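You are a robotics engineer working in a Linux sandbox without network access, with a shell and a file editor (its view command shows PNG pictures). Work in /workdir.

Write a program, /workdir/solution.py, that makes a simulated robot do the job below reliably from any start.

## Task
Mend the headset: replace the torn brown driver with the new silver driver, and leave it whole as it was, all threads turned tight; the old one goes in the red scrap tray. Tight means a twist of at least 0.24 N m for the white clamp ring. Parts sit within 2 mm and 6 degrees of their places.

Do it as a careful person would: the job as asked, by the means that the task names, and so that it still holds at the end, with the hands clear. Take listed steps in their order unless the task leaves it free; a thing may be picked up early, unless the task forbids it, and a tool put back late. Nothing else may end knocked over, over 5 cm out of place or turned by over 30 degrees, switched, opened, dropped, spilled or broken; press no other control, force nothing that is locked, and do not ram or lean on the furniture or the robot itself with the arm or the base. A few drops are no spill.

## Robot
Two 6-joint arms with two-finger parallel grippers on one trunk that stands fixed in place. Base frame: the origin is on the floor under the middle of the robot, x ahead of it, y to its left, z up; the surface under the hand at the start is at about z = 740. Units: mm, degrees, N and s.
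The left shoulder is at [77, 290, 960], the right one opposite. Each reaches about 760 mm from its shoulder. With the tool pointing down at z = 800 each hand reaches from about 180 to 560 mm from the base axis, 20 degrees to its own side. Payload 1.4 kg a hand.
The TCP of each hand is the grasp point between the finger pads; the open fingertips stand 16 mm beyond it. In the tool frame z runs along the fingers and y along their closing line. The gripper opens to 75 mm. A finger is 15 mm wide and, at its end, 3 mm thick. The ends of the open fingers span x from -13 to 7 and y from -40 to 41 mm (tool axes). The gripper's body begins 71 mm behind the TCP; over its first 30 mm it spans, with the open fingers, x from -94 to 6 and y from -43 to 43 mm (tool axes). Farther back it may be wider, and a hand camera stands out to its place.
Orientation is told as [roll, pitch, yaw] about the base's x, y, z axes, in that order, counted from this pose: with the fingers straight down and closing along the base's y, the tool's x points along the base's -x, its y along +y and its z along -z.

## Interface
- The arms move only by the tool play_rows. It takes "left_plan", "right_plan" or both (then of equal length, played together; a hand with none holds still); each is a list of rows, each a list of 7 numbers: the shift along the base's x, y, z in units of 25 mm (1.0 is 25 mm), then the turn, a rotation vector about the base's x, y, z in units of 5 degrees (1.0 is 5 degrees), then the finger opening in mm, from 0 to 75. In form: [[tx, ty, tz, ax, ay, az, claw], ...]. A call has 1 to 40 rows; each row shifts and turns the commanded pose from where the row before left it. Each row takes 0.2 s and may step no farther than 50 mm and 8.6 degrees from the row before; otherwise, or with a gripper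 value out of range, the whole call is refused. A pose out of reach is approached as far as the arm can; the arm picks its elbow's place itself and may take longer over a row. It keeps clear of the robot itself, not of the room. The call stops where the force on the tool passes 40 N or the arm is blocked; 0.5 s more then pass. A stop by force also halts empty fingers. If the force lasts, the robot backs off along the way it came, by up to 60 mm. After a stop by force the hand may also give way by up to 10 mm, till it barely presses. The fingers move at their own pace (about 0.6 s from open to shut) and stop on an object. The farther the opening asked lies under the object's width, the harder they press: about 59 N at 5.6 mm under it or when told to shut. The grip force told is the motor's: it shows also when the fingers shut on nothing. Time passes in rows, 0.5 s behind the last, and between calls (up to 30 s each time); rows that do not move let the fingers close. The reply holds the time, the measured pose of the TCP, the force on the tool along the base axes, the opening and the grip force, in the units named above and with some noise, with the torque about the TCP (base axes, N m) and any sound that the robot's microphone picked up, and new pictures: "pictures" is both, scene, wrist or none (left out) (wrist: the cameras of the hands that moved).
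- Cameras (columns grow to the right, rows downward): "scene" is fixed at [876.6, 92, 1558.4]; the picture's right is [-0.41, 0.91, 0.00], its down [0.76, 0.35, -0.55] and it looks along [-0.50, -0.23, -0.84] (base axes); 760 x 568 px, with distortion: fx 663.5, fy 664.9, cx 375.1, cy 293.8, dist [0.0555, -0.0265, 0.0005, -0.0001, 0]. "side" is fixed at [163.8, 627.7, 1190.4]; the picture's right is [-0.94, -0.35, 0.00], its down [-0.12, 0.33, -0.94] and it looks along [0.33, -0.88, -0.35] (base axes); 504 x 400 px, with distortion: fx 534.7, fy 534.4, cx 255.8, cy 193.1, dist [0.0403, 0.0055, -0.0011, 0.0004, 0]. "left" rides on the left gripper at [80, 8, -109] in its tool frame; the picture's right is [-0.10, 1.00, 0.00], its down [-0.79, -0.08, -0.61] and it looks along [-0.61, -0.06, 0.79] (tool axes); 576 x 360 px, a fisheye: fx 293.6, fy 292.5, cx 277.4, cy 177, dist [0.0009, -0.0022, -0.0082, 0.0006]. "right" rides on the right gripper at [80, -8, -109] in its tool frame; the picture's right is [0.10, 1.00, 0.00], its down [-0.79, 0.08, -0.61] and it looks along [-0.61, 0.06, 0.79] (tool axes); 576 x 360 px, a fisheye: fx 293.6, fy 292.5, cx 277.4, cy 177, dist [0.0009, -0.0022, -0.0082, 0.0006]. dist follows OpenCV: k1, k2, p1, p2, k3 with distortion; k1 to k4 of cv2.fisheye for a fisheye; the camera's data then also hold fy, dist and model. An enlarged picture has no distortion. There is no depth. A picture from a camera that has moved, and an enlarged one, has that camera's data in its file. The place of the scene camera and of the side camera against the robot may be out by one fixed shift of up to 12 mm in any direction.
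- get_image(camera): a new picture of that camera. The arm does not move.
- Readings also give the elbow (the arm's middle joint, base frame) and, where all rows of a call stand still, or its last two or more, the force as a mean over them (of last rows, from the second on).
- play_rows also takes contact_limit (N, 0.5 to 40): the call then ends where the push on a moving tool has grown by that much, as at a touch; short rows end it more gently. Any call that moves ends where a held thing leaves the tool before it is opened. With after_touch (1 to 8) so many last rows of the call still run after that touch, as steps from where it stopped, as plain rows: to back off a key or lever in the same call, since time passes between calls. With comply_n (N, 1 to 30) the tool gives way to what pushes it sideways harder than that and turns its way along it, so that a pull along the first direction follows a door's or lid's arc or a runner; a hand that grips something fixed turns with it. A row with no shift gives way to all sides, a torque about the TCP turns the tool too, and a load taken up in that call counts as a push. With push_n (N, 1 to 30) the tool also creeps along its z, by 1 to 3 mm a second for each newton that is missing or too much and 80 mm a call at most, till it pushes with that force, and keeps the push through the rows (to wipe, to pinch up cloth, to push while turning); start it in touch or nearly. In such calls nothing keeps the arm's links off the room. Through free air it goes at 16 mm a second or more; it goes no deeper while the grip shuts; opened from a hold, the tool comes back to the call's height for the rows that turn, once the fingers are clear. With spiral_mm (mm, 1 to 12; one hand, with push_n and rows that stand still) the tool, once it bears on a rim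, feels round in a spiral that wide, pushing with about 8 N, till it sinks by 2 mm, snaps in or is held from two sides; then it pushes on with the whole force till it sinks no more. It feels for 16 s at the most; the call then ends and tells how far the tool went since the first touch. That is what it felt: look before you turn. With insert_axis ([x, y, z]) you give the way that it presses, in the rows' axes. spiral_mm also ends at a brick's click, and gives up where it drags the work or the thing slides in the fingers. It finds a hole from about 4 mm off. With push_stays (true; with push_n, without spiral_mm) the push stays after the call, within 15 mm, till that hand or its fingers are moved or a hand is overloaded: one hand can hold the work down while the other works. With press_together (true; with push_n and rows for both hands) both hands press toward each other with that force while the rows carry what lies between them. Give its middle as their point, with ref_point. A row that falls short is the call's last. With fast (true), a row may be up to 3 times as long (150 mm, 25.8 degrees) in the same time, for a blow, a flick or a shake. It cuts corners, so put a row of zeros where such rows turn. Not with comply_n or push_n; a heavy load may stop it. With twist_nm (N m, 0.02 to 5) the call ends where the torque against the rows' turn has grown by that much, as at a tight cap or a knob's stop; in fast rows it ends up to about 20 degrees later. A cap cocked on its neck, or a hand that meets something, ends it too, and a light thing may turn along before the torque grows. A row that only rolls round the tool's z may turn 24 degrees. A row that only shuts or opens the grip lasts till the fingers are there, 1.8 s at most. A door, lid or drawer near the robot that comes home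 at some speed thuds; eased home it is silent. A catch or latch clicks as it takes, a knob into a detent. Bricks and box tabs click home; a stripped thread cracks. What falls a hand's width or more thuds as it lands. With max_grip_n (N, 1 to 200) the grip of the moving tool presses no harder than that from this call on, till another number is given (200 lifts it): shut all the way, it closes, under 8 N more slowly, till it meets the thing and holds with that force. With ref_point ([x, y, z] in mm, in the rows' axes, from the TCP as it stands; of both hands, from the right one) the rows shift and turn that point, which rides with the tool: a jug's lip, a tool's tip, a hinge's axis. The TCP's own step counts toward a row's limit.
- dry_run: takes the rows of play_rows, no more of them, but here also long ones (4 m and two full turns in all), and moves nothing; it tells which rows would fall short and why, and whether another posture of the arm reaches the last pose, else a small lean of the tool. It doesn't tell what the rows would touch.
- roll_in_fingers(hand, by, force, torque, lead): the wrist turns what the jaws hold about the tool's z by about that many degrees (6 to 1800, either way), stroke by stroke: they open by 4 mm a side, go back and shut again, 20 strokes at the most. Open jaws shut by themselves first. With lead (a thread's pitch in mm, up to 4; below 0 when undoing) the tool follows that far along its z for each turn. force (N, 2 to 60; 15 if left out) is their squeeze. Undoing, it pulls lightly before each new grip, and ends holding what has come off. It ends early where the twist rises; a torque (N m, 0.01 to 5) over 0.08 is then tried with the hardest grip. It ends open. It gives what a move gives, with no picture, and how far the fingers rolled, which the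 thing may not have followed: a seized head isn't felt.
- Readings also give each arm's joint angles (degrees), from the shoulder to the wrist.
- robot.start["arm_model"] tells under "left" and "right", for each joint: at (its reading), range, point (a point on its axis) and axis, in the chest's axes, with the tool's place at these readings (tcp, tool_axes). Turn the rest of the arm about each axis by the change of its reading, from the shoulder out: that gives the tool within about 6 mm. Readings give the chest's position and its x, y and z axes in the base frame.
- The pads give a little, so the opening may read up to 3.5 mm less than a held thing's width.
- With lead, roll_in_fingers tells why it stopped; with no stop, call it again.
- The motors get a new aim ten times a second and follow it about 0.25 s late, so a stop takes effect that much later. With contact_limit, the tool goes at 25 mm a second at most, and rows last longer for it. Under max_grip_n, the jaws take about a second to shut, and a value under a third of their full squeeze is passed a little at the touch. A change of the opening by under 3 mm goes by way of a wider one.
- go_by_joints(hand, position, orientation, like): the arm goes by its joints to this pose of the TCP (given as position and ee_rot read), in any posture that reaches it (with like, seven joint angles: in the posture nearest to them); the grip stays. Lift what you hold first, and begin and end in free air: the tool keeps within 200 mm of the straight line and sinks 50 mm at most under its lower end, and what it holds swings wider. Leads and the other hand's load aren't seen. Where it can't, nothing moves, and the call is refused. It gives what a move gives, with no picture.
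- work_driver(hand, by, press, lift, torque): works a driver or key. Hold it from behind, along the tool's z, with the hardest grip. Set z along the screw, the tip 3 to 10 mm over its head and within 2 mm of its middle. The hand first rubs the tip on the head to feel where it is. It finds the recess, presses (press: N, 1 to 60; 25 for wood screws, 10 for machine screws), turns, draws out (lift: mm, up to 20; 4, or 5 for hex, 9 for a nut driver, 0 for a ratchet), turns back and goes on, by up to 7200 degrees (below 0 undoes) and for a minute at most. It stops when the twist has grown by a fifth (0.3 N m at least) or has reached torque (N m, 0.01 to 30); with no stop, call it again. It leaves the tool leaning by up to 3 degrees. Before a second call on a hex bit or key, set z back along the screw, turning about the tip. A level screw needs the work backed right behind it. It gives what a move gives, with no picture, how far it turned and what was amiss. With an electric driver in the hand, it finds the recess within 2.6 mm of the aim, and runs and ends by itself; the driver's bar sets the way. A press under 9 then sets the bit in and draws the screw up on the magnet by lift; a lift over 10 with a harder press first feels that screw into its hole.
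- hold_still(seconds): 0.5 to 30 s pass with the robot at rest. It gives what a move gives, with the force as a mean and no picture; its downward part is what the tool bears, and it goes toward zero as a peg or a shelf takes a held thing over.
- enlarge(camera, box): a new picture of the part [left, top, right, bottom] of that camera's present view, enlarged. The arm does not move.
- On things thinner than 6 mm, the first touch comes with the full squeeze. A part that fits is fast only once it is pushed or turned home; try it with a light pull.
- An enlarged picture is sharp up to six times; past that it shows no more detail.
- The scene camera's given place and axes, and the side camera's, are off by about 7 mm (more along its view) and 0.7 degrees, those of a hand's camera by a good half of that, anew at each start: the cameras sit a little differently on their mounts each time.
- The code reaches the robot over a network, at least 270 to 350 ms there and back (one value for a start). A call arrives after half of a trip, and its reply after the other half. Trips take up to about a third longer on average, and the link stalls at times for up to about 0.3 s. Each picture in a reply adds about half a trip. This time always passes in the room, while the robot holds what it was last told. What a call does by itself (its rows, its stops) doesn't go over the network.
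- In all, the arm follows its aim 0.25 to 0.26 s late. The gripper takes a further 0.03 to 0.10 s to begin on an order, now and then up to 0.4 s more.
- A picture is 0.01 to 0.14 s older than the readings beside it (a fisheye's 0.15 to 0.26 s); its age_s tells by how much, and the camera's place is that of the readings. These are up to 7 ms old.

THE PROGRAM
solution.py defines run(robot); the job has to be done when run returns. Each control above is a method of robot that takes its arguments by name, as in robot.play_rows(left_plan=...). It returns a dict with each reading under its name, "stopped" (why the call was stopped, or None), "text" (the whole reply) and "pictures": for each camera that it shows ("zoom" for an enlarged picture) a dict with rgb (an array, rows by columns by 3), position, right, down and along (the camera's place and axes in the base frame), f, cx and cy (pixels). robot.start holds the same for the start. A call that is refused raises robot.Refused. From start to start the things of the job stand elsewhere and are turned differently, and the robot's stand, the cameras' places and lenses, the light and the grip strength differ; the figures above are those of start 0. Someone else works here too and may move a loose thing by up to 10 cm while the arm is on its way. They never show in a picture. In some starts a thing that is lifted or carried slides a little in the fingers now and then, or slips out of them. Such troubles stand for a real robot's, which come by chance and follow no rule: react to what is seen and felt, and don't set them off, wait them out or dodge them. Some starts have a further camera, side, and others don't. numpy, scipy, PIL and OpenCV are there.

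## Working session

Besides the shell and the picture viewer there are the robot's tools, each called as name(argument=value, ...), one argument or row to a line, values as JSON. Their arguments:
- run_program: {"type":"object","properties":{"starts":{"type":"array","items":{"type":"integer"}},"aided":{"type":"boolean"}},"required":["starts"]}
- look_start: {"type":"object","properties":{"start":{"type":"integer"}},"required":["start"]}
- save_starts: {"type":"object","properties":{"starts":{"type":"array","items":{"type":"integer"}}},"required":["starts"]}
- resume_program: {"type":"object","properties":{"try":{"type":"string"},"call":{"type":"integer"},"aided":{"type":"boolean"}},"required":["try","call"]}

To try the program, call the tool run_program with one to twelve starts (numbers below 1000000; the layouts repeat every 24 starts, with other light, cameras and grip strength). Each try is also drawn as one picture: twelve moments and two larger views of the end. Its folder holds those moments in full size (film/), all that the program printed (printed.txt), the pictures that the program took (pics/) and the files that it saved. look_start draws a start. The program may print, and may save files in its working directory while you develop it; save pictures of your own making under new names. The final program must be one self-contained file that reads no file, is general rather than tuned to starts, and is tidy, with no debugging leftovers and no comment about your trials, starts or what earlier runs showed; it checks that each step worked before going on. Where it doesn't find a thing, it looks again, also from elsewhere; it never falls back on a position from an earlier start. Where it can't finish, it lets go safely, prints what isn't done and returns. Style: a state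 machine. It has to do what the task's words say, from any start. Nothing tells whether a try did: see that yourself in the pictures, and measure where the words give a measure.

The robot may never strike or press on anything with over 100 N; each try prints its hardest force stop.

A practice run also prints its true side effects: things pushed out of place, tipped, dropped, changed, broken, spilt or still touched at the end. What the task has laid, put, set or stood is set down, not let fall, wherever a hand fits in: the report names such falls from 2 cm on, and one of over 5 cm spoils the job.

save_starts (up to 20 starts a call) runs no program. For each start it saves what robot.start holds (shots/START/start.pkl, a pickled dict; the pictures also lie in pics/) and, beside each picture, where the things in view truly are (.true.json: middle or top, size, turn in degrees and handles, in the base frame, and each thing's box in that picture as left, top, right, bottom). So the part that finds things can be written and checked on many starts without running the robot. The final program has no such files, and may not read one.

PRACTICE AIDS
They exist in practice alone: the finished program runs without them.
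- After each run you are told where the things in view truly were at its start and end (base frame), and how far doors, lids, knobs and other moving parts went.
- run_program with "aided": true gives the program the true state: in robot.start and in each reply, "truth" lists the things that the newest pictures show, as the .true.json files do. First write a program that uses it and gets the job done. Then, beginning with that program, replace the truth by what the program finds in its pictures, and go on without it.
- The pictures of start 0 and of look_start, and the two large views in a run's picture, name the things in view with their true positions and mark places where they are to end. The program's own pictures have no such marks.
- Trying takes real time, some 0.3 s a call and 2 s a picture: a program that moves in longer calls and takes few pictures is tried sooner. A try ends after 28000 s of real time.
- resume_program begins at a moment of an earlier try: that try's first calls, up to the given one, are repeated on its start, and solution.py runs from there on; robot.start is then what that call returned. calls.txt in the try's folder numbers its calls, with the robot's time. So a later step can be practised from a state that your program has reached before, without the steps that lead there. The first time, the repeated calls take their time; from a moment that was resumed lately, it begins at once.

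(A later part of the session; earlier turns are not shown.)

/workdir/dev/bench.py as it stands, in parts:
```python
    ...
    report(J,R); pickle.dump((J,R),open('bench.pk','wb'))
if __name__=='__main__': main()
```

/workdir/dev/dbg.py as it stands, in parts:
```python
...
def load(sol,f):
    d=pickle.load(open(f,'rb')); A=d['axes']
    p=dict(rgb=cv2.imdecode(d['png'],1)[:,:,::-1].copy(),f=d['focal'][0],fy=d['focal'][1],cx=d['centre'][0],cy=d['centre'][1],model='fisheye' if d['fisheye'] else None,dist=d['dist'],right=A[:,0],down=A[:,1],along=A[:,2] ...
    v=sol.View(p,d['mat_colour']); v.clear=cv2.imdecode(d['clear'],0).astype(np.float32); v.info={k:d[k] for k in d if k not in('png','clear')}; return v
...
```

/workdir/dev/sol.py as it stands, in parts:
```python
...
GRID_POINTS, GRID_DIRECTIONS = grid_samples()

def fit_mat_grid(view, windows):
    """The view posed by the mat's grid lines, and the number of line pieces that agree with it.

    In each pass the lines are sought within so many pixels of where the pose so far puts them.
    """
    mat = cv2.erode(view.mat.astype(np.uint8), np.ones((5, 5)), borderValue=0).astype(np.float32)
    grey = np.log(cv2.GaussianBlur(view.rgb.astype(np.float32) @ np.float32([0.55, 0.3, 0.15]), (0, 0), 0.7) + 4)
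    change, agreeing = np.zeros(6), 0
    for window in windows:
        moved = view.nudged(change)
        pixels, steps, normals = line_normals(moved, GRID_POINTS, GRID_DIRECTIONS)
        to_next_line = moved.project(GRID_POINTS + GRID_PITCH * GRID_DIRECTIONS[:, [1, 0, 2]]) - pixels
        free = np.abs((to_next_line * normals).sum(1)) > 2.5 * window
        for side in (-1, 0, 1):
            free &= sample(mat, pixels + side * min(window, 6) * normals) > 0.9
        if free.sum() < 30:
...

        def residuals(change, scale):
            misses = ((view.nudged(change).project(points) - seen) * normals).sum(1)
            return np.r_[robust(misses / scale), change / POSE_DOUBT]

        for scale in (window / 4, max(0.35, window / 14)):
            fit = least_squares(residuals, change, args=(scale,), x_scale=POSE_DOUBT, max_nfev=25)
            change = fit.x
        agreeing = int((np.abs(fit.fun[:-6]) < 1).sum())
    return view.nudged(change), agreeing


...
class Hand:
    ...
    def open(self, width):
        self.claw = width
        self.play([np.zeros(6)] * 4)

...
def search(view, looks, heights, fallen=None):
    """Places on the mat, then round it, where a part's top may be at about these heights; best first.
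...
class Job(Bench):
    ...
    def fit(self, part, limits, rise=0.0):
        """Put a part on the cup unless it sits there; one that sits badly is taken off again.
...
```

```bash
cd /workdir/dev; cat src/b_hand.py
```

```text
# ---------------------------------------------------------------- the hands

TIP = np.array([1.5, 0.0, 14.5])
WRIST_TO_TIP = 235.0
FULL_OPENING = 75.0
LEAST_TILT = 12
REST_HEIGHT = 215
ELBOW_ROOM = 215
RISING_LAG = np.array([0.5, 0.42])   # degrees by which shoulder and elbow trail their command on the way up

# Corners of one finger in tool axes, with y counted from its gripping face.
FINGER_CORNERS = np.array([[6.99, 0, 14.68], [-4.14, 0, 14.46], [7.04, 2.83, 14.0], [7.24, 7.5, -12.94],
                           [7.59, 16.02, -34.02], [-28.53, 0, -14.37], [8, 24, -54], [-62, 0, -54]])
FINGER_EDGES = [(4, 3), (3, 2), (0, 1), (1, 5)]


def finger(side, opening):
    return (FINGER_CORNERS + [0, opening / 2, 0]) * [1, side, 1]


def fit_fingers(views, opening, change, windows):
    """How the camera must be nudged, in tool axes, for the fingers' edges to match these views."""
    points, directions, sides = [], [], []
    for side in (-1, 1):
        corners = finger(side, opening)
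        for a, b in FINGER_EDGES:
            length = np.linalg.norm(corners[b] - corners[a])
            for share in np.linspace(0.1, 0.9, int(length)):
                points.append(corners[a] + share * (corners[b] - corners[a]))
                directions.append((corners[b] - corners[a]) / length)
                sides.append([side])
    points, directions = np.array(points), np.array(directions)
    greys = [cv2.GaussianBlur(view.rgb.astype(np.float32).mean(2), (0, 0), 0.6) for view in views]
    doubt = np.array([0.17, 0.17, 0.17, 5, 5, 5])
    for window in windows:
        edges = []
        for view, grey in zip(views, greys):
            scale = view.focal[0] / 300
            pixels, _, normals = line_normals(view.nudged(change), points, directions)
            normals = normals * sides
            offsets = np.arange(-window * scale, window * scale + 0.01, 0.25)
            across = pixels[:, None] + offsets[:, None] * normals[:, None]
            step = 0.75 * normals[:, None]
            peak = (sample(grey, across + step) - sample(grey, across - step)).argmax(1)
            seen = pixels + offsets[peak, None] * normals
            inside, outside = sample(grey, seen - 3 * normals), sample(grey, seen + 3 * normals)
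            found = (peak > 0) & (peak < len(offsets) - 1) & (inside > 0) & (outside > 1.8 * inside)
            edges.append((view, points[found], seen[found], normals[found] / scale ** 0.5))

        def residuals(change):
            misses = [((view.nudged(change).project(p) - seen) * normals).sum(1) for view, p, seen, normals in edges]
            return np.r_[robust(np.concatenate(misses) / (0.15 * window)), change / doubt]

        change = least_squares(residuals, change, x_scale=[0.5, 0.5, 0.5, 1, 1, 1]).x
    return change


class Hand:
    """One arm, steered by the middle of its finger ends (the tip) in the mat's frame."""

    def __init__(self, robot, name, heard):
        self.robot, self.name, self.heard = robot, name, heard
        self.side = 1 if name == "left" else -1
        self.over_mat = True
        self.kinematics = Kinematics(robot.start, name)
        self.read(robot.start)
        self.aim_tcp, self.aim_tool = self.tcp, self.tool
        self.claw = FULL_OPENING
        self.grip = None
        self.reach_known = {}
        self.keep_off = None
        self.view = View(robot.start["pictures"][name])
        self.mat_colour = self.view.mat_colour
        self.mount_axes = self.tool.T @ self.view.axes
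        self.mount_place = self.tool.T @ (self.view.position - self.tcp)

    def read(self, reply):
        self.tcp = np.array(reply[f"{self.name}_position"], float)
        self.tool = Rotation.from_euler("xyz", reply[f"{self.name}_ee_rot"], degrees=True).as_matrix() @ FINGERS_DOWN
        self.joints = [float(angle) for angle in reply[f"{self.name}_joint angles"]]
        self.twist = float(reply[f"{self.name}_wrist_torque"][2])
        self.opening = float(reply[f"{self.name}_gripper_width"])
        self.listen(reply)

    def listen(self, reply):
        self.heard += str(reply.get("heard", "")).replace(",", " ").split()

    def set_mat(self, axes, origin):
        """Take the mat's pose in the base frame; looks correct what follows from it."""
        self.mat_axes, self.mat_origin = axes, origin
        self.skew, self.tip_fix = np.zeros(3), np.zeros(3)

    @contextmanager
    def framed(self, axes, origin):
        """Steer for a while, by the readings alone, in another frame than the mat's."""
        kept = self.mat_axes, self.mat_origin, self.skew, self.tip_fix
        self.set_mat(axes, origin)
        self.over_mat = False
        try:
            yield
        finally:
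            self.mat_axes, self.mat_origin, self.skew, self.tip_fix = kept
            self.over_mat = True

    # The readings are off by a shift and by a skew at the wrist, which swings round with the arm.

    def swing(self, tip, axes):
        return rotation([0, 0, self.outward(tip - WRIST_TO_TIP * axes[:, 2])])

    def read_pose(self):
        return self.mat_axes.T @ (self.read_tip - self.mat_origin), self.mat_axes.T @ self.tool

    def pose(self):
        tip, axes = self.read_pose()
        skewed = rotation(self.swing(tip, axes) @ self.skew) @ axes
        return tip + WRIST_TO_TIP * (skewed - axes)[:, 2] + self.tip_fix, skewed

    def correct(self, tip, axes):
        """Take this as the true pose that goes with the present readings."""
        read_tip, read_axes = self.read_pose()
        self.skew = self.swing(read_tip, read_axes).T @ rotation_vector(axes @ read_axes.T)
        self.tip_fix = self.tip_fix + tip - self.tip

    def readings_for(self, tip, axes):
        """The tip and the tool's axes, in the base frame, that the arm will read in this true pose."""
        tip = tip - self.tip_fix
        straight = rotation(-self.swing(tip, axes) @ self.skew) @ axes
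        tip = tip + WRIST_TO_TIP * (straight - axes)[:, 2]
        return self.mat_axes @ tip + self.mat_origin, self.mat_axes @ straight

    @property
    def read_tip(self):
        return self.tcp + self.tool @ TIP

    @property
    def tip(self):
        return self.pose()[0]

    @property
    def axes(self):
        return self.pose()[1]

    @property
    def axes_fix(self):
        return self.axes @ self.tool.T

    @property
    def yaw(self):
        return heading(self.axes[:, 1]) - 90

    @property
    def ahead(self):
        """The level direction at right angles to the fingers' closing line."""
        return np.cross(self.axes[:, 1], UP)

    @property
    def pivot(self):
        """Where the arm's first axis stands."""
        return self.mat_axes.T @ (self.kinematics.points[0] - self.mat_origin)

    def outward(self, place):
        """The heading in which the arm reaches out to a place."""
        return heading(at(place, 0) - self.pivot)

    def rest_pose(self):
        """Drawn back, up and to its own side, but not beyond the mat, which it overlooks from there."""
        outmost = heading(self.mat_axes[0]) + 20 * self.side
        for yaw in np.linspace(outmost, self.outward((0, 0)), 20):
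            tip = at(self.pivot + 240 * rotation([0, 0, yaw])[:, 0], REST_HEIGHT)
            if abs(tip[1]) < MAT_HALF[1] - 55 and tip[0] < 40:
                break
        return tip, attitude(np.clip(heading(-tip), yaw - 30, yaw + 30), LEAST_TILT)

    def reaches(self, tip, yaw, tilt, headroom=60):
        tip, tool = self.readings_for(tip, attitude(yaw, tilt))
        return all(self.kinematics.reaches(tip - tool @ TIP + lift * UP, tool, bend)
                   for lift, bend in ((0, 42), (headroom, 34)))

    def reaches_out(self, place, tilt):
        """Whether the arm can work at a place, clear of the other arm, with the tool leaning outward."""
        key = (round(apart(place, self.pivot) / 8), round(place[2] / 15), round(tilt))
        if key not in self.reach_known:
            self.reach_known[key] = self.reaches(place, self.outward(place), tilt)
        return self.reach_known[key] and apart(place, self.keep_off) > ELBOW_ROOM

    def least_tilt(self, place):
        return next((tilt for tilt in range(LEAST_TILT, 46, 2) if self.reaches_out(place, tilt)), np.inf)

    # -- seeing

    def calibrate(self):
        """Find how the camera sits on its mount from the fingers' outlines."""
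        wide = self.view.posed(self.mount_axes, self.mount_place)
        change = fit_fingers([wide], self.opening, np.zeros(6), (20, 12, 6, 3, 2))
        ends = [wide.nudged(change).project([2, side * (self.opening / 2 + 3), -3]) for side in (-1, 1)]
        close = [self.enlarge(end, 55).posed(self.mount_axes, self.mount_place) for end in ends]
        mounted = wide.nudged(fit_fingers(close, self.opening, change, (2, 1, 1)))
        self.mount_axes, self.mount_place = mounted.axes, mounted.position

    def enlarge(self, pixel, half):
        height, width = self.view.rgb.shape[:2]
        half = int(np.clip(half, 48, height // 2 - 1))
        x, y = np.clip(pixel, half, [width - half, height - half]).astype(int).tolist()
        reply = self.robot.enlarge(camera=self.name, box=[x - half, y - half, x + half, y + half])
        self.listen(reply)
        return View(reply["pictures"]["zoom"], self.mat_colour)

    def as_mounted(self, view):
        """The view at the camera's present pose, with the fingers marked as hiding what is behind."""
        view = view.posed(self.axes @ self.mount_axes, self.tip + self.axes @ (self.mount_place - TIP))
        view.clear = np.ones_like(view.light)
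        for side in (-1, 1):
            view.hide(self.tip + (finger(side, self.opening) - TIP) @ self.axes.T)
        view.clear = cv2.erode(view.clear, np.ones((5, 5)))
        return view

    def localise(self, view, doubt=28):
        """Correct the hand's pose by the mat in this view; tells whether that worked."""
        guess = self.view = self.as_mounted(view)
        if not self.over_mat:
            return False
        fits = [fit_mat_grid(guess, (24, 12, 6, 3, 2))]
        if guess.position[2] > 230 or fits[0][1] < 80:
            by_outline = fit_mat_grid(fit_mat_outline(guess), (8, 5, 3, 2))
            fits.insert(int(by_outline[1] < 0.8 * fits[0][1]), by_outline)
        for fitted, agreeing in fits:
            axes = fitted.axes @ self.mount_axes.T
            tip = fitted.position - axes @ (self.mount_place - TIP)
            if agreeing >= 40 and np.linalg.norm(tip - self.tip) < doubt:
                self.correct(tip, axes)
                self.view = fitted
                return True
        return False

    def look(self):
        """Localise by a new picture; as that is older than the readings, the arm has to stand still."""
        for _ in range(3):
            before = self.tcp
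            reply = self.play([np.zeros(6)], pictures="wrist")
            if np.linalg.norm(self.tcp - before) < 1:
                break
        return self.localise(View(reply["pictures"][self.name], self.mat_colour))

    def zoom(self, point, radius):
        """An enlarged view of so many mm round a point, from the pose of the last look."""
        return self.as_mounted(self.enlarge(self.view.project(point), radius * self.view.pixels_per_mm(point)))

    # -- moving

    def play(self, steps, **options):
        """Play steps (shift in mm and turn in degrees, base axes) with the present claw order."""
        rows = [[*(step[:3] / 25).tolist(), *(step[3:] / 5).tolist(), float(self.claw)] for step in steps]
        reply = self.robot.play_rows(**{f"{self.name}_plan": rows}, **options)
        self.read(reply)
        shortfall = max(map(float, re.findall(r"short by ([\d.]+) mm", reply["text"])), default=0.0)
        if reply["stopped"] or shortfall > 2:
            reason = reply["stopped"] or "out of reach"
            self.regain_aim()
            raise (GripLost if "left the tool" in reason else Setback)(f"the {self.name} arm was stopped: {reason}")
        return reply

    def regain_aim(self):
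        """After a stop the commanded pose is unknown: command the pose that is read."""
        self.aim_tcp, self.aim_tool = self.tcp, self.tool
        angles = Rotation.from_matrix(self.tool @ FINGERS_DOWN).as_euler("xyz", degrees=True)
        with suppress(self.robot.Refused):
            self.read(self.robot.go_by_joints(hand=self.name, position=self.tcp.tolist(),
                                              orientation=angles.tolist(), like=self.joints))

    def nudge(self, shift, turn=(0, 0, 0), pace=20, rest=0):
        """Shift the commanded tip and turn the tool about it (mat axes), at pace mm a row at most."""
        shift, turn = self.mat_axes @ np.asarray(shift, float), self.axes_fix.T @ np.asarray(turn, float)
        count = int(max(1, np.ceil(np.linalg.norm(shift) / pace), np.ceil(np.linalg.norm(turn) / 6)))
        steps = []
        for _ in range(count):
            tool = rotation(turn / count) @ self.aim_tool
            step = shift / count + (self.aim_tool - tool) @ TIP
            steps.append(np.r_[step, turn / count])
            self.aim_tcp, self.aim_tool = self.aim_tcp + step, tool
        steps += [np.zeros(6)] * rest
        for start in range(0, len(steps), 40):
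            self.play(steps[start:start + 40])

    @property
    def lag(self):
        """How far the tip is read from where it is commanded."""
        return self.mat_axes.T @ (self.read_tip - self.aim_tcp - self.aim_tool @ TIP)

    def move(self, tip, axes, pace=20):
        """Command a pose outright; joint friction leaves the tip up to a centimetre off it."""
        tip, tool = self.readings_for(tip, axes)
        self.nudge(self.mat_axes.T @ (tip - self.aim_tcp - self.aim_tool @ TIP),
                   self.axes_fix @ rotation_vector(tool @ self.aim_tool.T), pace, rest=1)

    def sweep(self, tip, axes):
        """Go to a pose by turning the joints evenly, where the straight way would pass their limits."""
        tip, tool = self.readings_for(tip, axes)
        ends = [self.kinematics.solve(*pose) for pose in ((self.aim_tcp, self.aim_tool), (tip - tool @ TIP, tool))]
        if any(angles is None for angles in ends):
            raise Setback(f"the {self.name} arm does not reach there")
        steps = []
        for angles in np.linspace(*ends, 30)[1:]:
            tcp, tool, _ = self.kinematics.forward(angles)
            steps.append(np.r_[tcp - self.aim_tcp, rotation_vector(tool @ self.aim_tool.T)])
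            self.aim_tcp, self.aim_tool = tcp, tool
        self.play([*steps, np.zeros(6)])

    def relax(self, share):
        """Take back a share of the command's lead downward and round the vertical.

        The rest of the lag is the joints' sag, which would only go on if the command followed it.
        """
        if self.lag[2] > -1:
            twist = UP * (self.axes_fix @ rotation_vector(self.tool @ self.aim_tool.T))
            self.nudge(share * (self.lag[2] + 2) * UP, share * twist)

    def take_up_slack(self):
        """Lead shoulder and elbow through their friction, or a lift would begin with a swing of the wrist alone."""
        jacobian = self.kinematics.forward(np.array(self.joints)[Kinematics.JOINTS])[2]
        lag = np.r_[self.tcp - self.aim_tcp, rotation_vector(self.tool @ self.aim_tool.T)]
        lags = np.linalg.pinv(jacobian) @ (Kinematics.WEIGHTS * lag)
        step = jacobian[:, 1:3] @ np.clip(lags[1:3] - RISING_LAG, -2, 0) / Kinematics.WEIGHTS
        self.aim_tcp, self.aim_tool = self.aim_tcp + step[:3], rotation(step[3:]) @ self.aim_tool
        self.play([step])

    def ease_up(self, distance, until=lambda: False):
        """Rise straight by this much and little more, at first in short steps."""
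        start = self.tip
        self.take_up_slack()
        for _ in range(16):
            risen = self.tip[2] - start[2]
            if risen < distance and not until():
                step = np.clip(distance - risen, 2, max(3, 0.5 * risen))
                self.nudge(at(np.clip(0.5 * (start - self.tip), -2, 2), step), pace=6)

    def rise_to(self, z, pace=10):
        for _ in range(5):
            if self.tip[2] > z - 2:
                return
            self.nudge((z - self.tip[2] + max(self.lag[2], 0) + 5) * UP, pace=pace)
        raise Setback(f"the {self.name} hand does not come up")

    def hover(self, tip, axes, clearance):
        """Travel with the tip over the height clearance, come down to this pose and look."""
        height = max(tip[2] + 16, clearance + 10)
        self.rise_to(clearance)
        self.move(at(tip, height), axes)
        self.nudge((tip[2] - 7 - height) * UP, pace=11, rest=1)
        if not self.look():
            self.nudge(15 * UP, rest=1)
            if not self.look():
                raise Setback(f"the {self.name} hand does not see the mat's grid")

    def align(self, goal, axes):
        """Bring the tip over the goal and the tool to these axes."""
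        for _ in range(4):
            miss, turn = at(goal - self.tip, 0), rotation_vector(axes @ self.axes.T)
            if apart(miss) < 2 and np.linalg.norm(turn[:2]) < 1.2 and abs(turn[2]) < 4:
                break
            self.nudge(0.8 * miss, 0.9 * turn, rest=1)

    def descend(self, goal, above=0.0, stall=12.0):
        """Step down to so far above the goal, steering sideways; False if something is in the way.

        Short steps, all downward, keep the joints' friction on one side, so that the tip lands
        within about a millimetre.
        """
        unanswered = 0.0
        for _ in range(40):
            miss, height = goal - self.tip, self.tip[2]
            left = -miss[2] - above
            if left < (0.6 if above == 0 else 1.5):
                return True
            if unanswered > max(stall, min(1.5 * left, 14)):
                break
            step = min(np.clip(0.35 * -miss[2], 2, 7), 0.8 * left)
            self.nudge([*np.clip(0.5 * miss[:2], -2, 2), -step])
            unanswered = unanswered + step if height - self.tip[2] < min(0.5, 0.3 * step) else 0.0
        return False

    def centre(self, goal, tolerance):
        """Correct sideways until a look shows the tip over the goal."""
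        for _ in range(4):
            if apart(goal, self.tip) < tolerance:
                return True
            for _ in range(4):
                self.nudge(at(np.clip(0.6 * (goal - self.tip), -2.5, 2.5), 0))
                if apart(goal, self.tip) < 0.7 * tolerance:
                    break
            self.look()
        return apart(goal, self.tip) < tolerance

    @property
    def holds(self):
        """Whether the part that was gripped still keeps the fingers apart."""
        return self.opening > self.grip.part.width - 6

    def open(self, width):
        self.claw = width
        self.play([np.zeros(6)] * 4)

    def shut(self, force):
        self.claw = 0
        self.play([np.zeros(6)] * 9, max_grip_n=force)
```

```bash
cd /workdir/dev; grep -n 'look l' ../runs/069_start208/log.txt | cut -c1-170 | awk 'NR<6 || NR>38' | head -50
```

```text
3:    [5] look l  tip=[-148.2  125.5  211.2] rpy=[-4.5 -3.5 -0.1] jump=[-9.8 -8.7  0.5] n=[447, 494] w=75.0
5:    [10] look l  tip=[-202.3  305.7  215.4] rpy=[ -0.6 -11.7 -10.6] jump=[-7.6 -6.  -0.3] n=[446, 442] w=75.0
7:    [12] look l  tip=[-202.6  305.9  215.3] rpy=[ -0.6 -11.7 -10.6] jump=[-0.1  0.2 -0.1] n=[454, 444] w=75.0
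12:    [17] look l  tip=[86.9 74.8 82. ] rpy=[  0.9 -22.5 -23.9] jump=[ 8.1 12.  -1.4] n=[205] w=42.0
15:    [25] look l  tip=[77.9 59.5 58.3] rpy=[ -0.2 -21.2 -22.8] jump=[ 1.1 -0.1  0.4] n=[212] w=42.0
148:    [384] look l  tip=[63.  32.6 35.8] rpy=[ -0.  -21.3 -23.5] jump=[-0.9 -0.4  0.1] n=[217] w=43.8
150:    [391] look l  tip=[62.8 32.6 39.5] rpy=[ -0.1 -21.  -23.6] jump=[-0.  -0.2 -0.6] n=[210] w=43.8
152:    [401] look l  tip=[ 58.  201.8  31.6] rpy=[ -0.1 -23.   -4.7] jump=[-4.8 -2.1  1.6] n=[197] w=43.8
154:    [408] look l  tip=[ 59.7 204.6  10.6] rpy=[  0.  -22.1  -4. ] jump=[-0.1  0.6 -0.1] n=[176] w=43.8
158:    [423] look l  tip=[71.7 36.9 64.4] rpy=[  0.  -23.3 -22.5] jump=[ 6.1  2.6 -1. ] n=[221] w=45.3
162:    [430] look l  tip=[64.9 31.1 46.5] rpy=[ -0.  -22.3 -23.2] jump=[ 0.3 -0.5  0.1] n=[206] w=45.3
168:    [443] look l  tip=[65.3 31.3 36.6] rpy=[  0.1 -22.7 -23.3] jump=[-0.4 -0.7  0.1] n=[196] w=39.0
170:    [450] look l  tip=[62.3 32.6 40.8] rpy=[  0.1 -21.9 -23.3] jump=[-0.5  0.1 -0.5] n=[206] w=39.0
172:    [461] look l  tip=[-27.4 -33.   43.3] rpy=[  0.2 -23.2 -34.6] jump=[ 3.7 -4.9  1.1] n=[234] w=39.0
174:    [468] look l  tip=[-35.  -28.1  22.6] rpy=[  0.2 -21.3 -34.6] jump=[ 0.4  0.9 -0.2] n=[182] w=39.0
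201:    [549] look l  tip=[-205.3  314.   212.2] rpy=[ -1.1 -13.3  -9.4] jump=[-11.   -7.6  -0.5] n=[303, 300] w=74.7
204:    [551] look l  tip=[-205.3  314.6  212.4] rpy=[ -1.2 -13.3  -9.4] jump=[0.  0.6 0. ] n=[293, 283] w=74.7
224:    [625] look l  tip=[-121.4 -105.5   47.1] rpy=[  1.5 -22.2 -48.8] jump=[-8.9  2.8  0.7] n=[100] w=54.0
242:    [649] look l  tip=[-113.3 -107.9   46.4] rpy=[ -0.4 -22.9 -47.7] jump=[-1.8  0.2  0.4] n=[90] w=53.8
261:    [675] look l  tip=[-108.8 -106.9   47.3] rpy=[ -0.2 -22.8 -28.2] jump=[2.1 0.8 0.2] n=[101] w=54.1
280:    [700] look l  tip=[-133.3 -110.3   47.5] rpy=[ -0.3 -23.1 -67.6] jump=[-22.4  -1.6  -1.1] n=[168] w=54.0
299:    [725] look l  tip=[-110.  -107.2   49.2] rpy=[  0.3 -22.7 -38.5] jump=[0.6 1.6 1.2] n=[171] w=54.0
318:    [750] look l  tip=[-110.9 -109.5   46.1] rpy=[ -0.  -22.9 -57.8] jump=[-0.1 -0.7 -0.9] n=[150] w=53.6
337:    [775] look l  tip=[-111.5 -108.    47.2] rpy=[ -0.3 -22.8 -47.9] jump=[-0.2  0.   0.4] n=[159] w=54.0
355:    [799] look l  tip=[-110.6 -106.6   47.7] rpy=[  0.1 -22.7 -28.8] jump=[1.1 1.1 1.1] n=[197] w=53.8
374:    [824] look l  tip=[-111.3 -108.1   46.1] rpy=[  0.4 -22.7 -67.4] jump=[-1.1 -1.6 -1.5] n=[152] w=54.0
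393:    [849] look l  tip=[-111.1 -107.3   46.3] rpy=[  0.4 -22.4 -48.1] jump=[0.7 0.7 0.7] n=[151] w=54.1
```

```bash
cd /workdir/dev; cat dbg.py | head -120; python3 - <<'E'
import re,glob,numpy as np
J=[]
for f in glob.glob('../runs/0[56]*_start*/log.txt'):
    for l in open(f):
        m=re.search(r'\[(\d+)\] look (\w)\s+tip=\[([^\]]*)\].*jump=\[([^\]]*)\] n=\[([^\]]*)\]',l)
        if m:
            try:
                t=np.array(m[3].split(),float); j=np.array(m[4].split(),float)
            except: continue
            J.append((np.abs(j[:2]).max(),t[2],f.split('/')[2],m[1],m[2],m[5],j))
J.sort(key=lambda e:-e[0])
print(len(J))
low=[e for e in J if e[1]<150]
print([sum(e[0]>k for e in low) for k in (8,10,12,14,16,18,20,22)])
for e in low[:25]: print(e)
E
```

```text
"""development hooks: log calls and keep the posed views"""
import pickle,numpy as np,cv2,time
np.set_printoptions(precision=1,suppress=True,linewidth=220)
class Count:
    def __init__(s,robot,n=0): s._r=robot; s.n=n; s.start=robot.start; s.Refused=robot.Refused; s.last=robot.start; s.truth={}
    def __getattr__(s,k):
        f=getattr(s._r,k)
        def g(**a):
            s.n+=1; r=f(**a); s.last=r
            if 'heard' in r.get('text',''): print(f'    [{s.n}] HEARD',repr(r.get('heard')))
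            if r.get('stopped'): print(f'    [{s.n}] STOPPED',r['stopped'])
            if 'reach' in r.get('text','') or r.get('stopped'): print('    TEXT',r['text'].replace('\n',' | ')[:1200])
            for t in r.get('truth') or []: s.truth[t['name']]=(s.n,t)
            return r
        return g
def keep(v,name,**extra):
    d={k:getattr(v,k) for k in ('focal','centre','fisheye','dist','axes','position','mat_colour')}; d.update(extra)
    d['png']=cv2.imencode('.png',v.rgb[:,:,::-1])[1]; d['clear']=cv2.imencode('.png',v.clear.astype(np.uint8))[1]; pickle.dump(d,open(name+'.pkl','wb'))
def load(sol,f):
    d=pickle.load(open(f,'rb')); A=d['axes']
    p=dict(rgb=cv2.imdecode(d['png'],1)[:,:,::-1].copy(),f=d['focal'][0],fy=d['focal'][1],cx=d['centre'][0],cy=d['centre'][1],model='fisheye' if d['fisheye'] else None,dist=d['dist'],right=A[:,0],down=A[:,1],along=A[:,2],position=d['position'])
    v=sol.View(p,d['mat_colour']); v.clear=cv2.imdecode(d['clear'],0).astype(np.float32); v.info={k:d[k] for k in d if k not in('png','clear')}; return v
def install(sol,verbose=True):
    H=sol.Hand; look,zoom,desc,loc=H.look,H.zoom,H.descend,H.localise; grid=sol.fit_mat_grid; ns=[]
    def grid2(v,w): r=grid(v,w); ns.append(r[1]); return r
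    def rp(s): return sol.Rotation.from_matrix(s.axes@sol.FINGERS_DOWN).as_euler('xyz',degrees=True)
    def loc2(s,v,**k):
        old=s.tip; ns.clear(); ok=loc(s,v,**k)
        if verbose or not ok: print(f"    [{s.robot.n}] look {s.name[0]} {'' if ok else 'FAILED' if s.over_mat else 'side'} tip={s.tip} rpy={rp(s)} jump={s.tip-old} n={ns} w={s.opening}")
        keep(s.view,f'v{s.robot.n:04d}w',tip=s.tip,tool=s.axes,opening=s.opening); return ok
    def zoom2(s,p,r):
        v=zoom(s,p,r); keep(v,f'v{s.robot.n:04d}z',tip=s.tip,tool=s.axes,opening=s.opening,point=np.array(p)); return v
    def desc2(s,g,*a,**k):
        n=s.robot.n; ok=desc(s,g,*a,**k)
        if verbose: print(f"    [{s.robot.n}] descend {a} {k} ok={ok} steps={s.robot.n-n} tip-goal={s.tip-g}")
        return ok
    shut=H.shut; fp=sol.fit_part; fc=sol.fit_cup
    def shut2(s,f):
        t=s.tip; shut(s,f); print(f"    [{s.robot.n}] shut {f} w={s.opening} moved={s.tip-t} lag={s.lag}")
    def fp2(v,part,g,*a,**k):
        r=fp(v,part,g,*a,**k)
        if len(a)<2: show('',part,g,r)
        return r
    fs=sol.fit_stray
    def fs2(v,part,g,*a):
        t=time.time(); r=fs(v,part,g,*a); show(f'* {time.time()-t:.0f}s',part,g,r); return r
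    sol.fit_stray=fs2; sol.Bench.close_on.__defaults__=(2.5,fp2)
    def show(tag,part,g,r):
        print(f"      fit{tag} {part.name}: guess={np.array(g)}",f"top={r.top} at_h={r.at_height(g[2])} lean={r.lean:.1f}{f'@{sol.heading(r.axis):.0f}'*(r.lean>4)} q={r.quality:.2f}" if r else None)
    def fc2(v,g):
        r=fc(v,g); print("      cup",r); return r
    stroke=sol.Bench.stroke
    def stroke2(s,d,step,done=lambda:False):
        tw=[]
        def done2(): tw.append(round(s.worker.twist,2)); return done()
        a=stroke(s,d,step,done2); print(f'    [{s.robot.n}] stroke {d} angle={a:.0f} twists={tw}'); return a
    sol.Bench.stroke=stroke2
    def look2(s):
        n=s.robot.n; r=look(s)
        if s.robot.n>n+1: print(f'    [{s.robot.n}] relook x{s.robot.n-n}')
        return r
    H.look=look2
    H.shut=shut2; sol.fit_part=fp2; sol.fit_cup=fc2
    H.localise,H.zoom,H.descend=loc2,zoom2,desc2; sol.fit_mat_grid=grid2
class Tee:
    """full log to a file; only the states and setbacks to the console"""
    def __init__(s,out,name): s.out=out; s.f=open(name,'w'); s.buf=''
    def write(s,t):
        s.f.write(t); s.f.flush(); s.buf+=t
        while '\n' in s.buf:
            l,s.buf=s.buf.split('\n',1)
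            if not l.startswith('    '): s.out.write(l+'\n')
    def flush(s): s.out.flush()
    def close(s): s.f.close()
STATES='recover get_bearings loosen_pad take_pad_off unscrew_ring take_ring_off take_grille_off take_old_driver_out scrap_old_driver check_tray fit_new_driver fit_grille set_ring_on tighten_ring undo_ring fit_pad'.split()
PARTS='PAD RING GRILLE OLD_DRIVER NEW_DRIVER'.split()
def save_job(sol,job,f):
    class P(pickle.Pickler):
        def persistent_id(s,o):
            if isinstance(o,Count): return 'robot'
            if isinstance(o,sol.Part): return next((k for k in PARTS if getattr(sol,k) is o),None) or 'U%d'%[u.upright for u in sol.UPTURNED].index(o.upright)
            if isinstance(o,sol.View): return 'view'
    gb=job.__dict__.pop('get_bearings',None)
    P(open(f,'wb')).dump(job)
def load_job(sol,f,rb):
    class U(pickle.Unpickler):
        def persistent_load(s,k): return rb if k=='robot' else None if k=='view' else sol.UPTURNED[int(k[1])] if k[0]=='U' else getattr(sol,k)
    job=U(open(f,'rb')).load()
    for h in job.hands: h.read(rb.start) if f'{h.name}_position' in rb.start else None
    job.__dict__.setdefault('tried',[])
    for h in job.hands: h.side=1 if h.name=='left' else -1; h.over_mat=True
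    return job
def hook_states(sol):
    import functools
    def wrap(name):
        f=getattr(sol.Job,name)
        @functools.wraps(f)
        def g(s):
            save_job(sol,s,f'job_{s.robot.n:04d}_{name}.pk'); print(f'    == {name} at call {s.robot.n}, t={s.robot.last.get("t")}, real {time.strftime("%H:%M:%S")}'); return f(s)
        setattr(sol.Job,name,g)
    for n in STATES:
        if hasattr(sol.Job,n): wrap(n)
def main(sol,robot,resume=None,body=None):
    import sys,glob,traceback
    out=sys.stdout; sys.stdout=Tee(out,'log.txt'); install(sol); hook_states(sol)
    try:
        if resume is None: sol.run(Count(robot))
        else:
            f=glob.glob(f'/workdir/runs/{resume[0]}/job_{resume[1]:04d}_*.pk')[-1]; rb=Count(robot,resume[1]); job=load_job(sol,f,rb)
            if body: body(job)
            else: job.get_bearings=getattr(job,f.split('job_')[1][5:-3]); job.run()
    finally: sys.stdout.close(); sys.stdout=out

def inject(sol,p,seed=None):
    """practice only: let the held part go at a random point of a carry"""
    rng=np.random.default_rng(seed); play=sol.Hand.play
    def play2(s,steps,**o):
        if s.grip and s.claw==0 and len(steps)>=4 and sol.apart(np.sum(steps,0))>50 and rng.random()<p:
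            k=int(rng.integers(0,max(1,len(steps)-3))); st=steps[:k+4]; part=s.grip.part
            rows=[[*(x[:3]/25).tolist(),*(x[3:]/5).tolist(),0.0 if i<k else part.width+12] for i,x in enumerate(st)]
10832
[np.int64(28), np.int64(11), np.int64(5), np.int64(4), np.int64(3), np.int64(1), np.int64(1), np.int64(1)]
(np.float64(22.4), np.float64(47.5), '069_start208', '700', 'l', '168', array([-22.4,  -1.6,  -1.1]))
(np.float64(16.7), np.float64(26.2), '062_start136', '612', 'l', '142', array([16.7, -0.2,  0.3]))
(np.float64(16.3), np.float64(24.9), '066_start184', '845', 'l', '154', array([16.3, -0.6, -0.1]))
(np.float64(16.0), np.float64(12.7), '065_start160', '692', 'l', '131', array([16. , -0.3, -0.1]))
(np.float64(13.5), np.float64(28.5), '056_start112', '617', 'l', '177', array([13.5, -0.2, -0. ]))
(np.float64(12.0), np.float64(82.0), '069_start208', '17', 'l', '205', array([ 8.1, 12. , -1.4]))
(np.float64(10.6), np.float64(84.3), '065_start160', '17', 'l', '178', array([ 8.9, 10.6,  0.3]))
(np.float64(10.5), np.float64(83.2), '056_start112', '17', 'l', '193', array([ 9. , 10.5,  0.1]))
(np.float64(10.3), np.float64(62.2), '065_start160', '911', 'l', '234', array([10.3, -7.3,  0.1]))
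(np.float64(10.2), np.float64(44.2), '066_start184', '837', 'l', '112', array([10.2,  0.4,  0. ]))
(np.float64(10.2), np.float64(49.7), '065_start162', '582', 'l', '235', array([10.2,  2.9,  0.3]))
(np.float64(10.0), np.float64(87.6), '062_start136', '17', 'l', '196', array([ 9.2, 10. ,  0.1]))
(np.float64(9.9), np.float64(48.7), '068_start186', '741', 'l', '239', array([ 9.9,  3.6, -0.3]))
(np.float64(9.7), np.float64(46.6), '062_start138', '607', 'l', '237', array([9.7, 2.5, 0. ]))
(np.float64(9.6), np.float64(83.2), '066_start184', '17', 'l', '216', array([ 8.9,  9.6, -0.2]))
(np.float64(9.4), np.float64(44.7), '069_start186', '549', 'l', '229', array([ 9.4,  3.3, -0.3]))
(np.float64(8.9), np.float64(47.1), '069_start208', '625', 'l', '100', array([-8.9,  2.8,  0.7]))
(np.float64(8.8), np.float64(42.8), '064_start150', '436', 'r', '221', array([-2.7, -8.8, -2.9]))
(np.float64(8.8), np.float64(32.5), '052_start91', '471', 'r', '220', array([-2.4, -8.8, -0.7]))
(np.float64(8.8), np.float64(49.6), '066_start184', '1009', 'l', '258', array([4.3, 8.8, 0.2]))
(np.float64(8.6), np.float64(82.5), '066_start184', '91', 'l', '451', array([ 8.6,  8. , -0.1]))
(np.float64(8.4), np.float64(60.1), '052_start91', '435', 'r', '242', array([-2.3,  8.4, -1.8]))
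(np.float64(8.4), np.float64(45.4), '052_start91', '443', 'r', '202', array([-2.8,  8.4, -1.5]))
(np.float64(8.3), np.float64(44.3), '068_start174', '423', 'r', '157', array([-0.1, -8.3, -1.6]))
(np.float64(8.3), np.float64(40.4), '065_start160', '899', 'l', '283', array([-8.3,  3.6, -1.9]))
```

```bash
cd /workdir/dev; nproc; cat > g1.py <<'E'
import os; os.environ['OMP_NUM_THREADS']='1'
import sol,dbg,glob,numpy as np,cv2,random,re,time,inspect,pickle
from multiprocessing import Pool
cv2.setNumThreads(1)
src=inspect.getsource(sol.fit_mat_grid)
src=src.replace("agreeing = int((np.abs(fit.fun[:-6]) < 1).sum())","ok=(np.abs(fit.fun[:-6]) < 1); fam=GRID_DIRECTIONS[free][:,0]>0.5; agreeing=(int(ok[~fam[found]].sum()),int((~fam).sum()),int(ok[fam[found]].sum()),int(fam.sum()))").replace("def fit_mat_grid","def fmg").replace("np.zeros(6), 0","np.zeros(6),(0,0,0,0)")
exec(src,sol.__dict__)
def one(f):
    v=dbg.load(sol,f); t=time.time()
    w,a=sol.fmg(v,(3,2))
    return f,v.position[2],a
if __name__=='__main__':
    fs=[f for r in ('062','064','065','068','069') for f in glob.glob(f'../runs/{r}_start*/v*w.pkl')]
    print(len(fs))
    with Pool(os.cpu_count()) as p: R=p.map(one,fs,chunksize=20)
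    pickle.dump(R,open('g1.pk','wb'))
    sh=np.array([min(a[0]/max(a[1],1),a[2]/max(a[3],1)) for f,z,a in R])
    print(np.percentile(sh,[0.5,1,2,5,10,25,50,75]).round(2).tolist())
    for i in np.argsort(sh)[:40]: print(R[i][0][8:],round(R[i][1]),R[i][2],round(sh[i],2))
E
time python3 g1.py
```

```text
2
6514
[0.32, 0.35, 0.38, 0.43, 0.46, 0.51, 0.57, 0.64]
069_start208/v0675w.pkl 134 (1, 159, 101, 173) 0.01
065_start160/v0673w.pkl 134 (1, 119, 104, 147) 0.01
065_start160/v0683w.pkl 106 (1, 106, 83, 117) 0.01
069_start208/v0625w.pkl 136 (2, 122, 96, 130) 0.02
062_start136/v0602w.pkl 143 (3, 129, 101, 156) 0.02
069_start208/v0649w.pkl 133 (3, 121, 88, 135) 0.02
064_start146/v0415w.pkl 314 (30, 189, 84, 200) 0.16
068_start170/v0359w.pkl 322 (38, 181, 75, 200) 0.21
064_start149/v0493w.pkl 111 (73, 94, 30, 121) 0.25
068_start173/v0437w.pkl 114 (75, 89, 33, 131) 0.25
064_start149/v0503w.pkl 93 (65, 79, 24, 94) 0.26
062_start129/v0467w.pkl 69 (39, 64, 22, 82) 0.27
069_start183/v0011w.pkl 317 (190, 343, 109, 394) 0.28
062_start123/v0011w.pkl 326 (169, 359, 101, 364) 0.28
068_start174/v0011w.pkl 323 (192, 360, 107, 383) 0.28
065_start153/v0495w.pkl 79 (62, 67, 21, 75) 0.28
068_start170/v0417w.pkl 327 (58, 204, 104, 217) 0.28
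068_start174/v0015w.pkl 322 (174, 358, 112, 393) 0.28
062_start129/v0462w.pkl 79 (48, 73, 25, 86) 0.29
069_start208/v0223w.pkl 124 (86, 120, 49, 167) 0.29
064_start144/v0450w.pkl 325 (120, 221, 82, 275) 0.3
062_start129/v0011w.pkl 327 (174, 371, 116, 388) 0.3
062_start129/v0457w.pkl 88 (56, 85, 27, 89) 0.3
069_start175/v0013w.pkl 322 (201, 389, 123, 401) 0.31
064_start148/v0420w.pkl 324 (154, 250, 89, 289) 0.31
069_start183/v0376w.pkl 317 (123, 252, 95, 307) 0.31
062_start123/v0366w.pkl 325 (87, 179, 63, 202) 0.31
064_start146/v0485w.pkl 318 (63, 202, 102, 218) 0.31
069_start208/v0287w.pkl 142 (97, 133, 59, 186) 0.32
062_start123/v0430w.pkl 320 (125, 278, 93, 293) 0.32
068_start173/v0446w.pkl 103 (67, 74, 35, 110) 0.32
068_start186/v0626w.pkl 325 (94, 178, 74, 231) 0.32
069_start175/v0011w.pkl 323 (224, 385, 125, 390) 0.32
068_start172/v0367w.pkl 324 (163, 245, 87, 271) 0.32
064_start146/v0011w.pkl 316 (89, 277, 108, 298) 0.32
068_start170/v0425w.pkl 326 (66, 204, 94, 214) 0.32
069_start183/v0015w.pkl 317 (195, 345, 130, 401) 0.32
064_start149/v0486w.pkl 131 (100, 119, 53, 163) 0.33
064_start146/v0477w.pkl 320 (66, 201, 103, 216) 0.33
062_start129/v0449w.pkl 108 (84, 117, 36, 109) 0.33
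real	3m1.494s
user	5m48.936s
sys	0m3.850s
```

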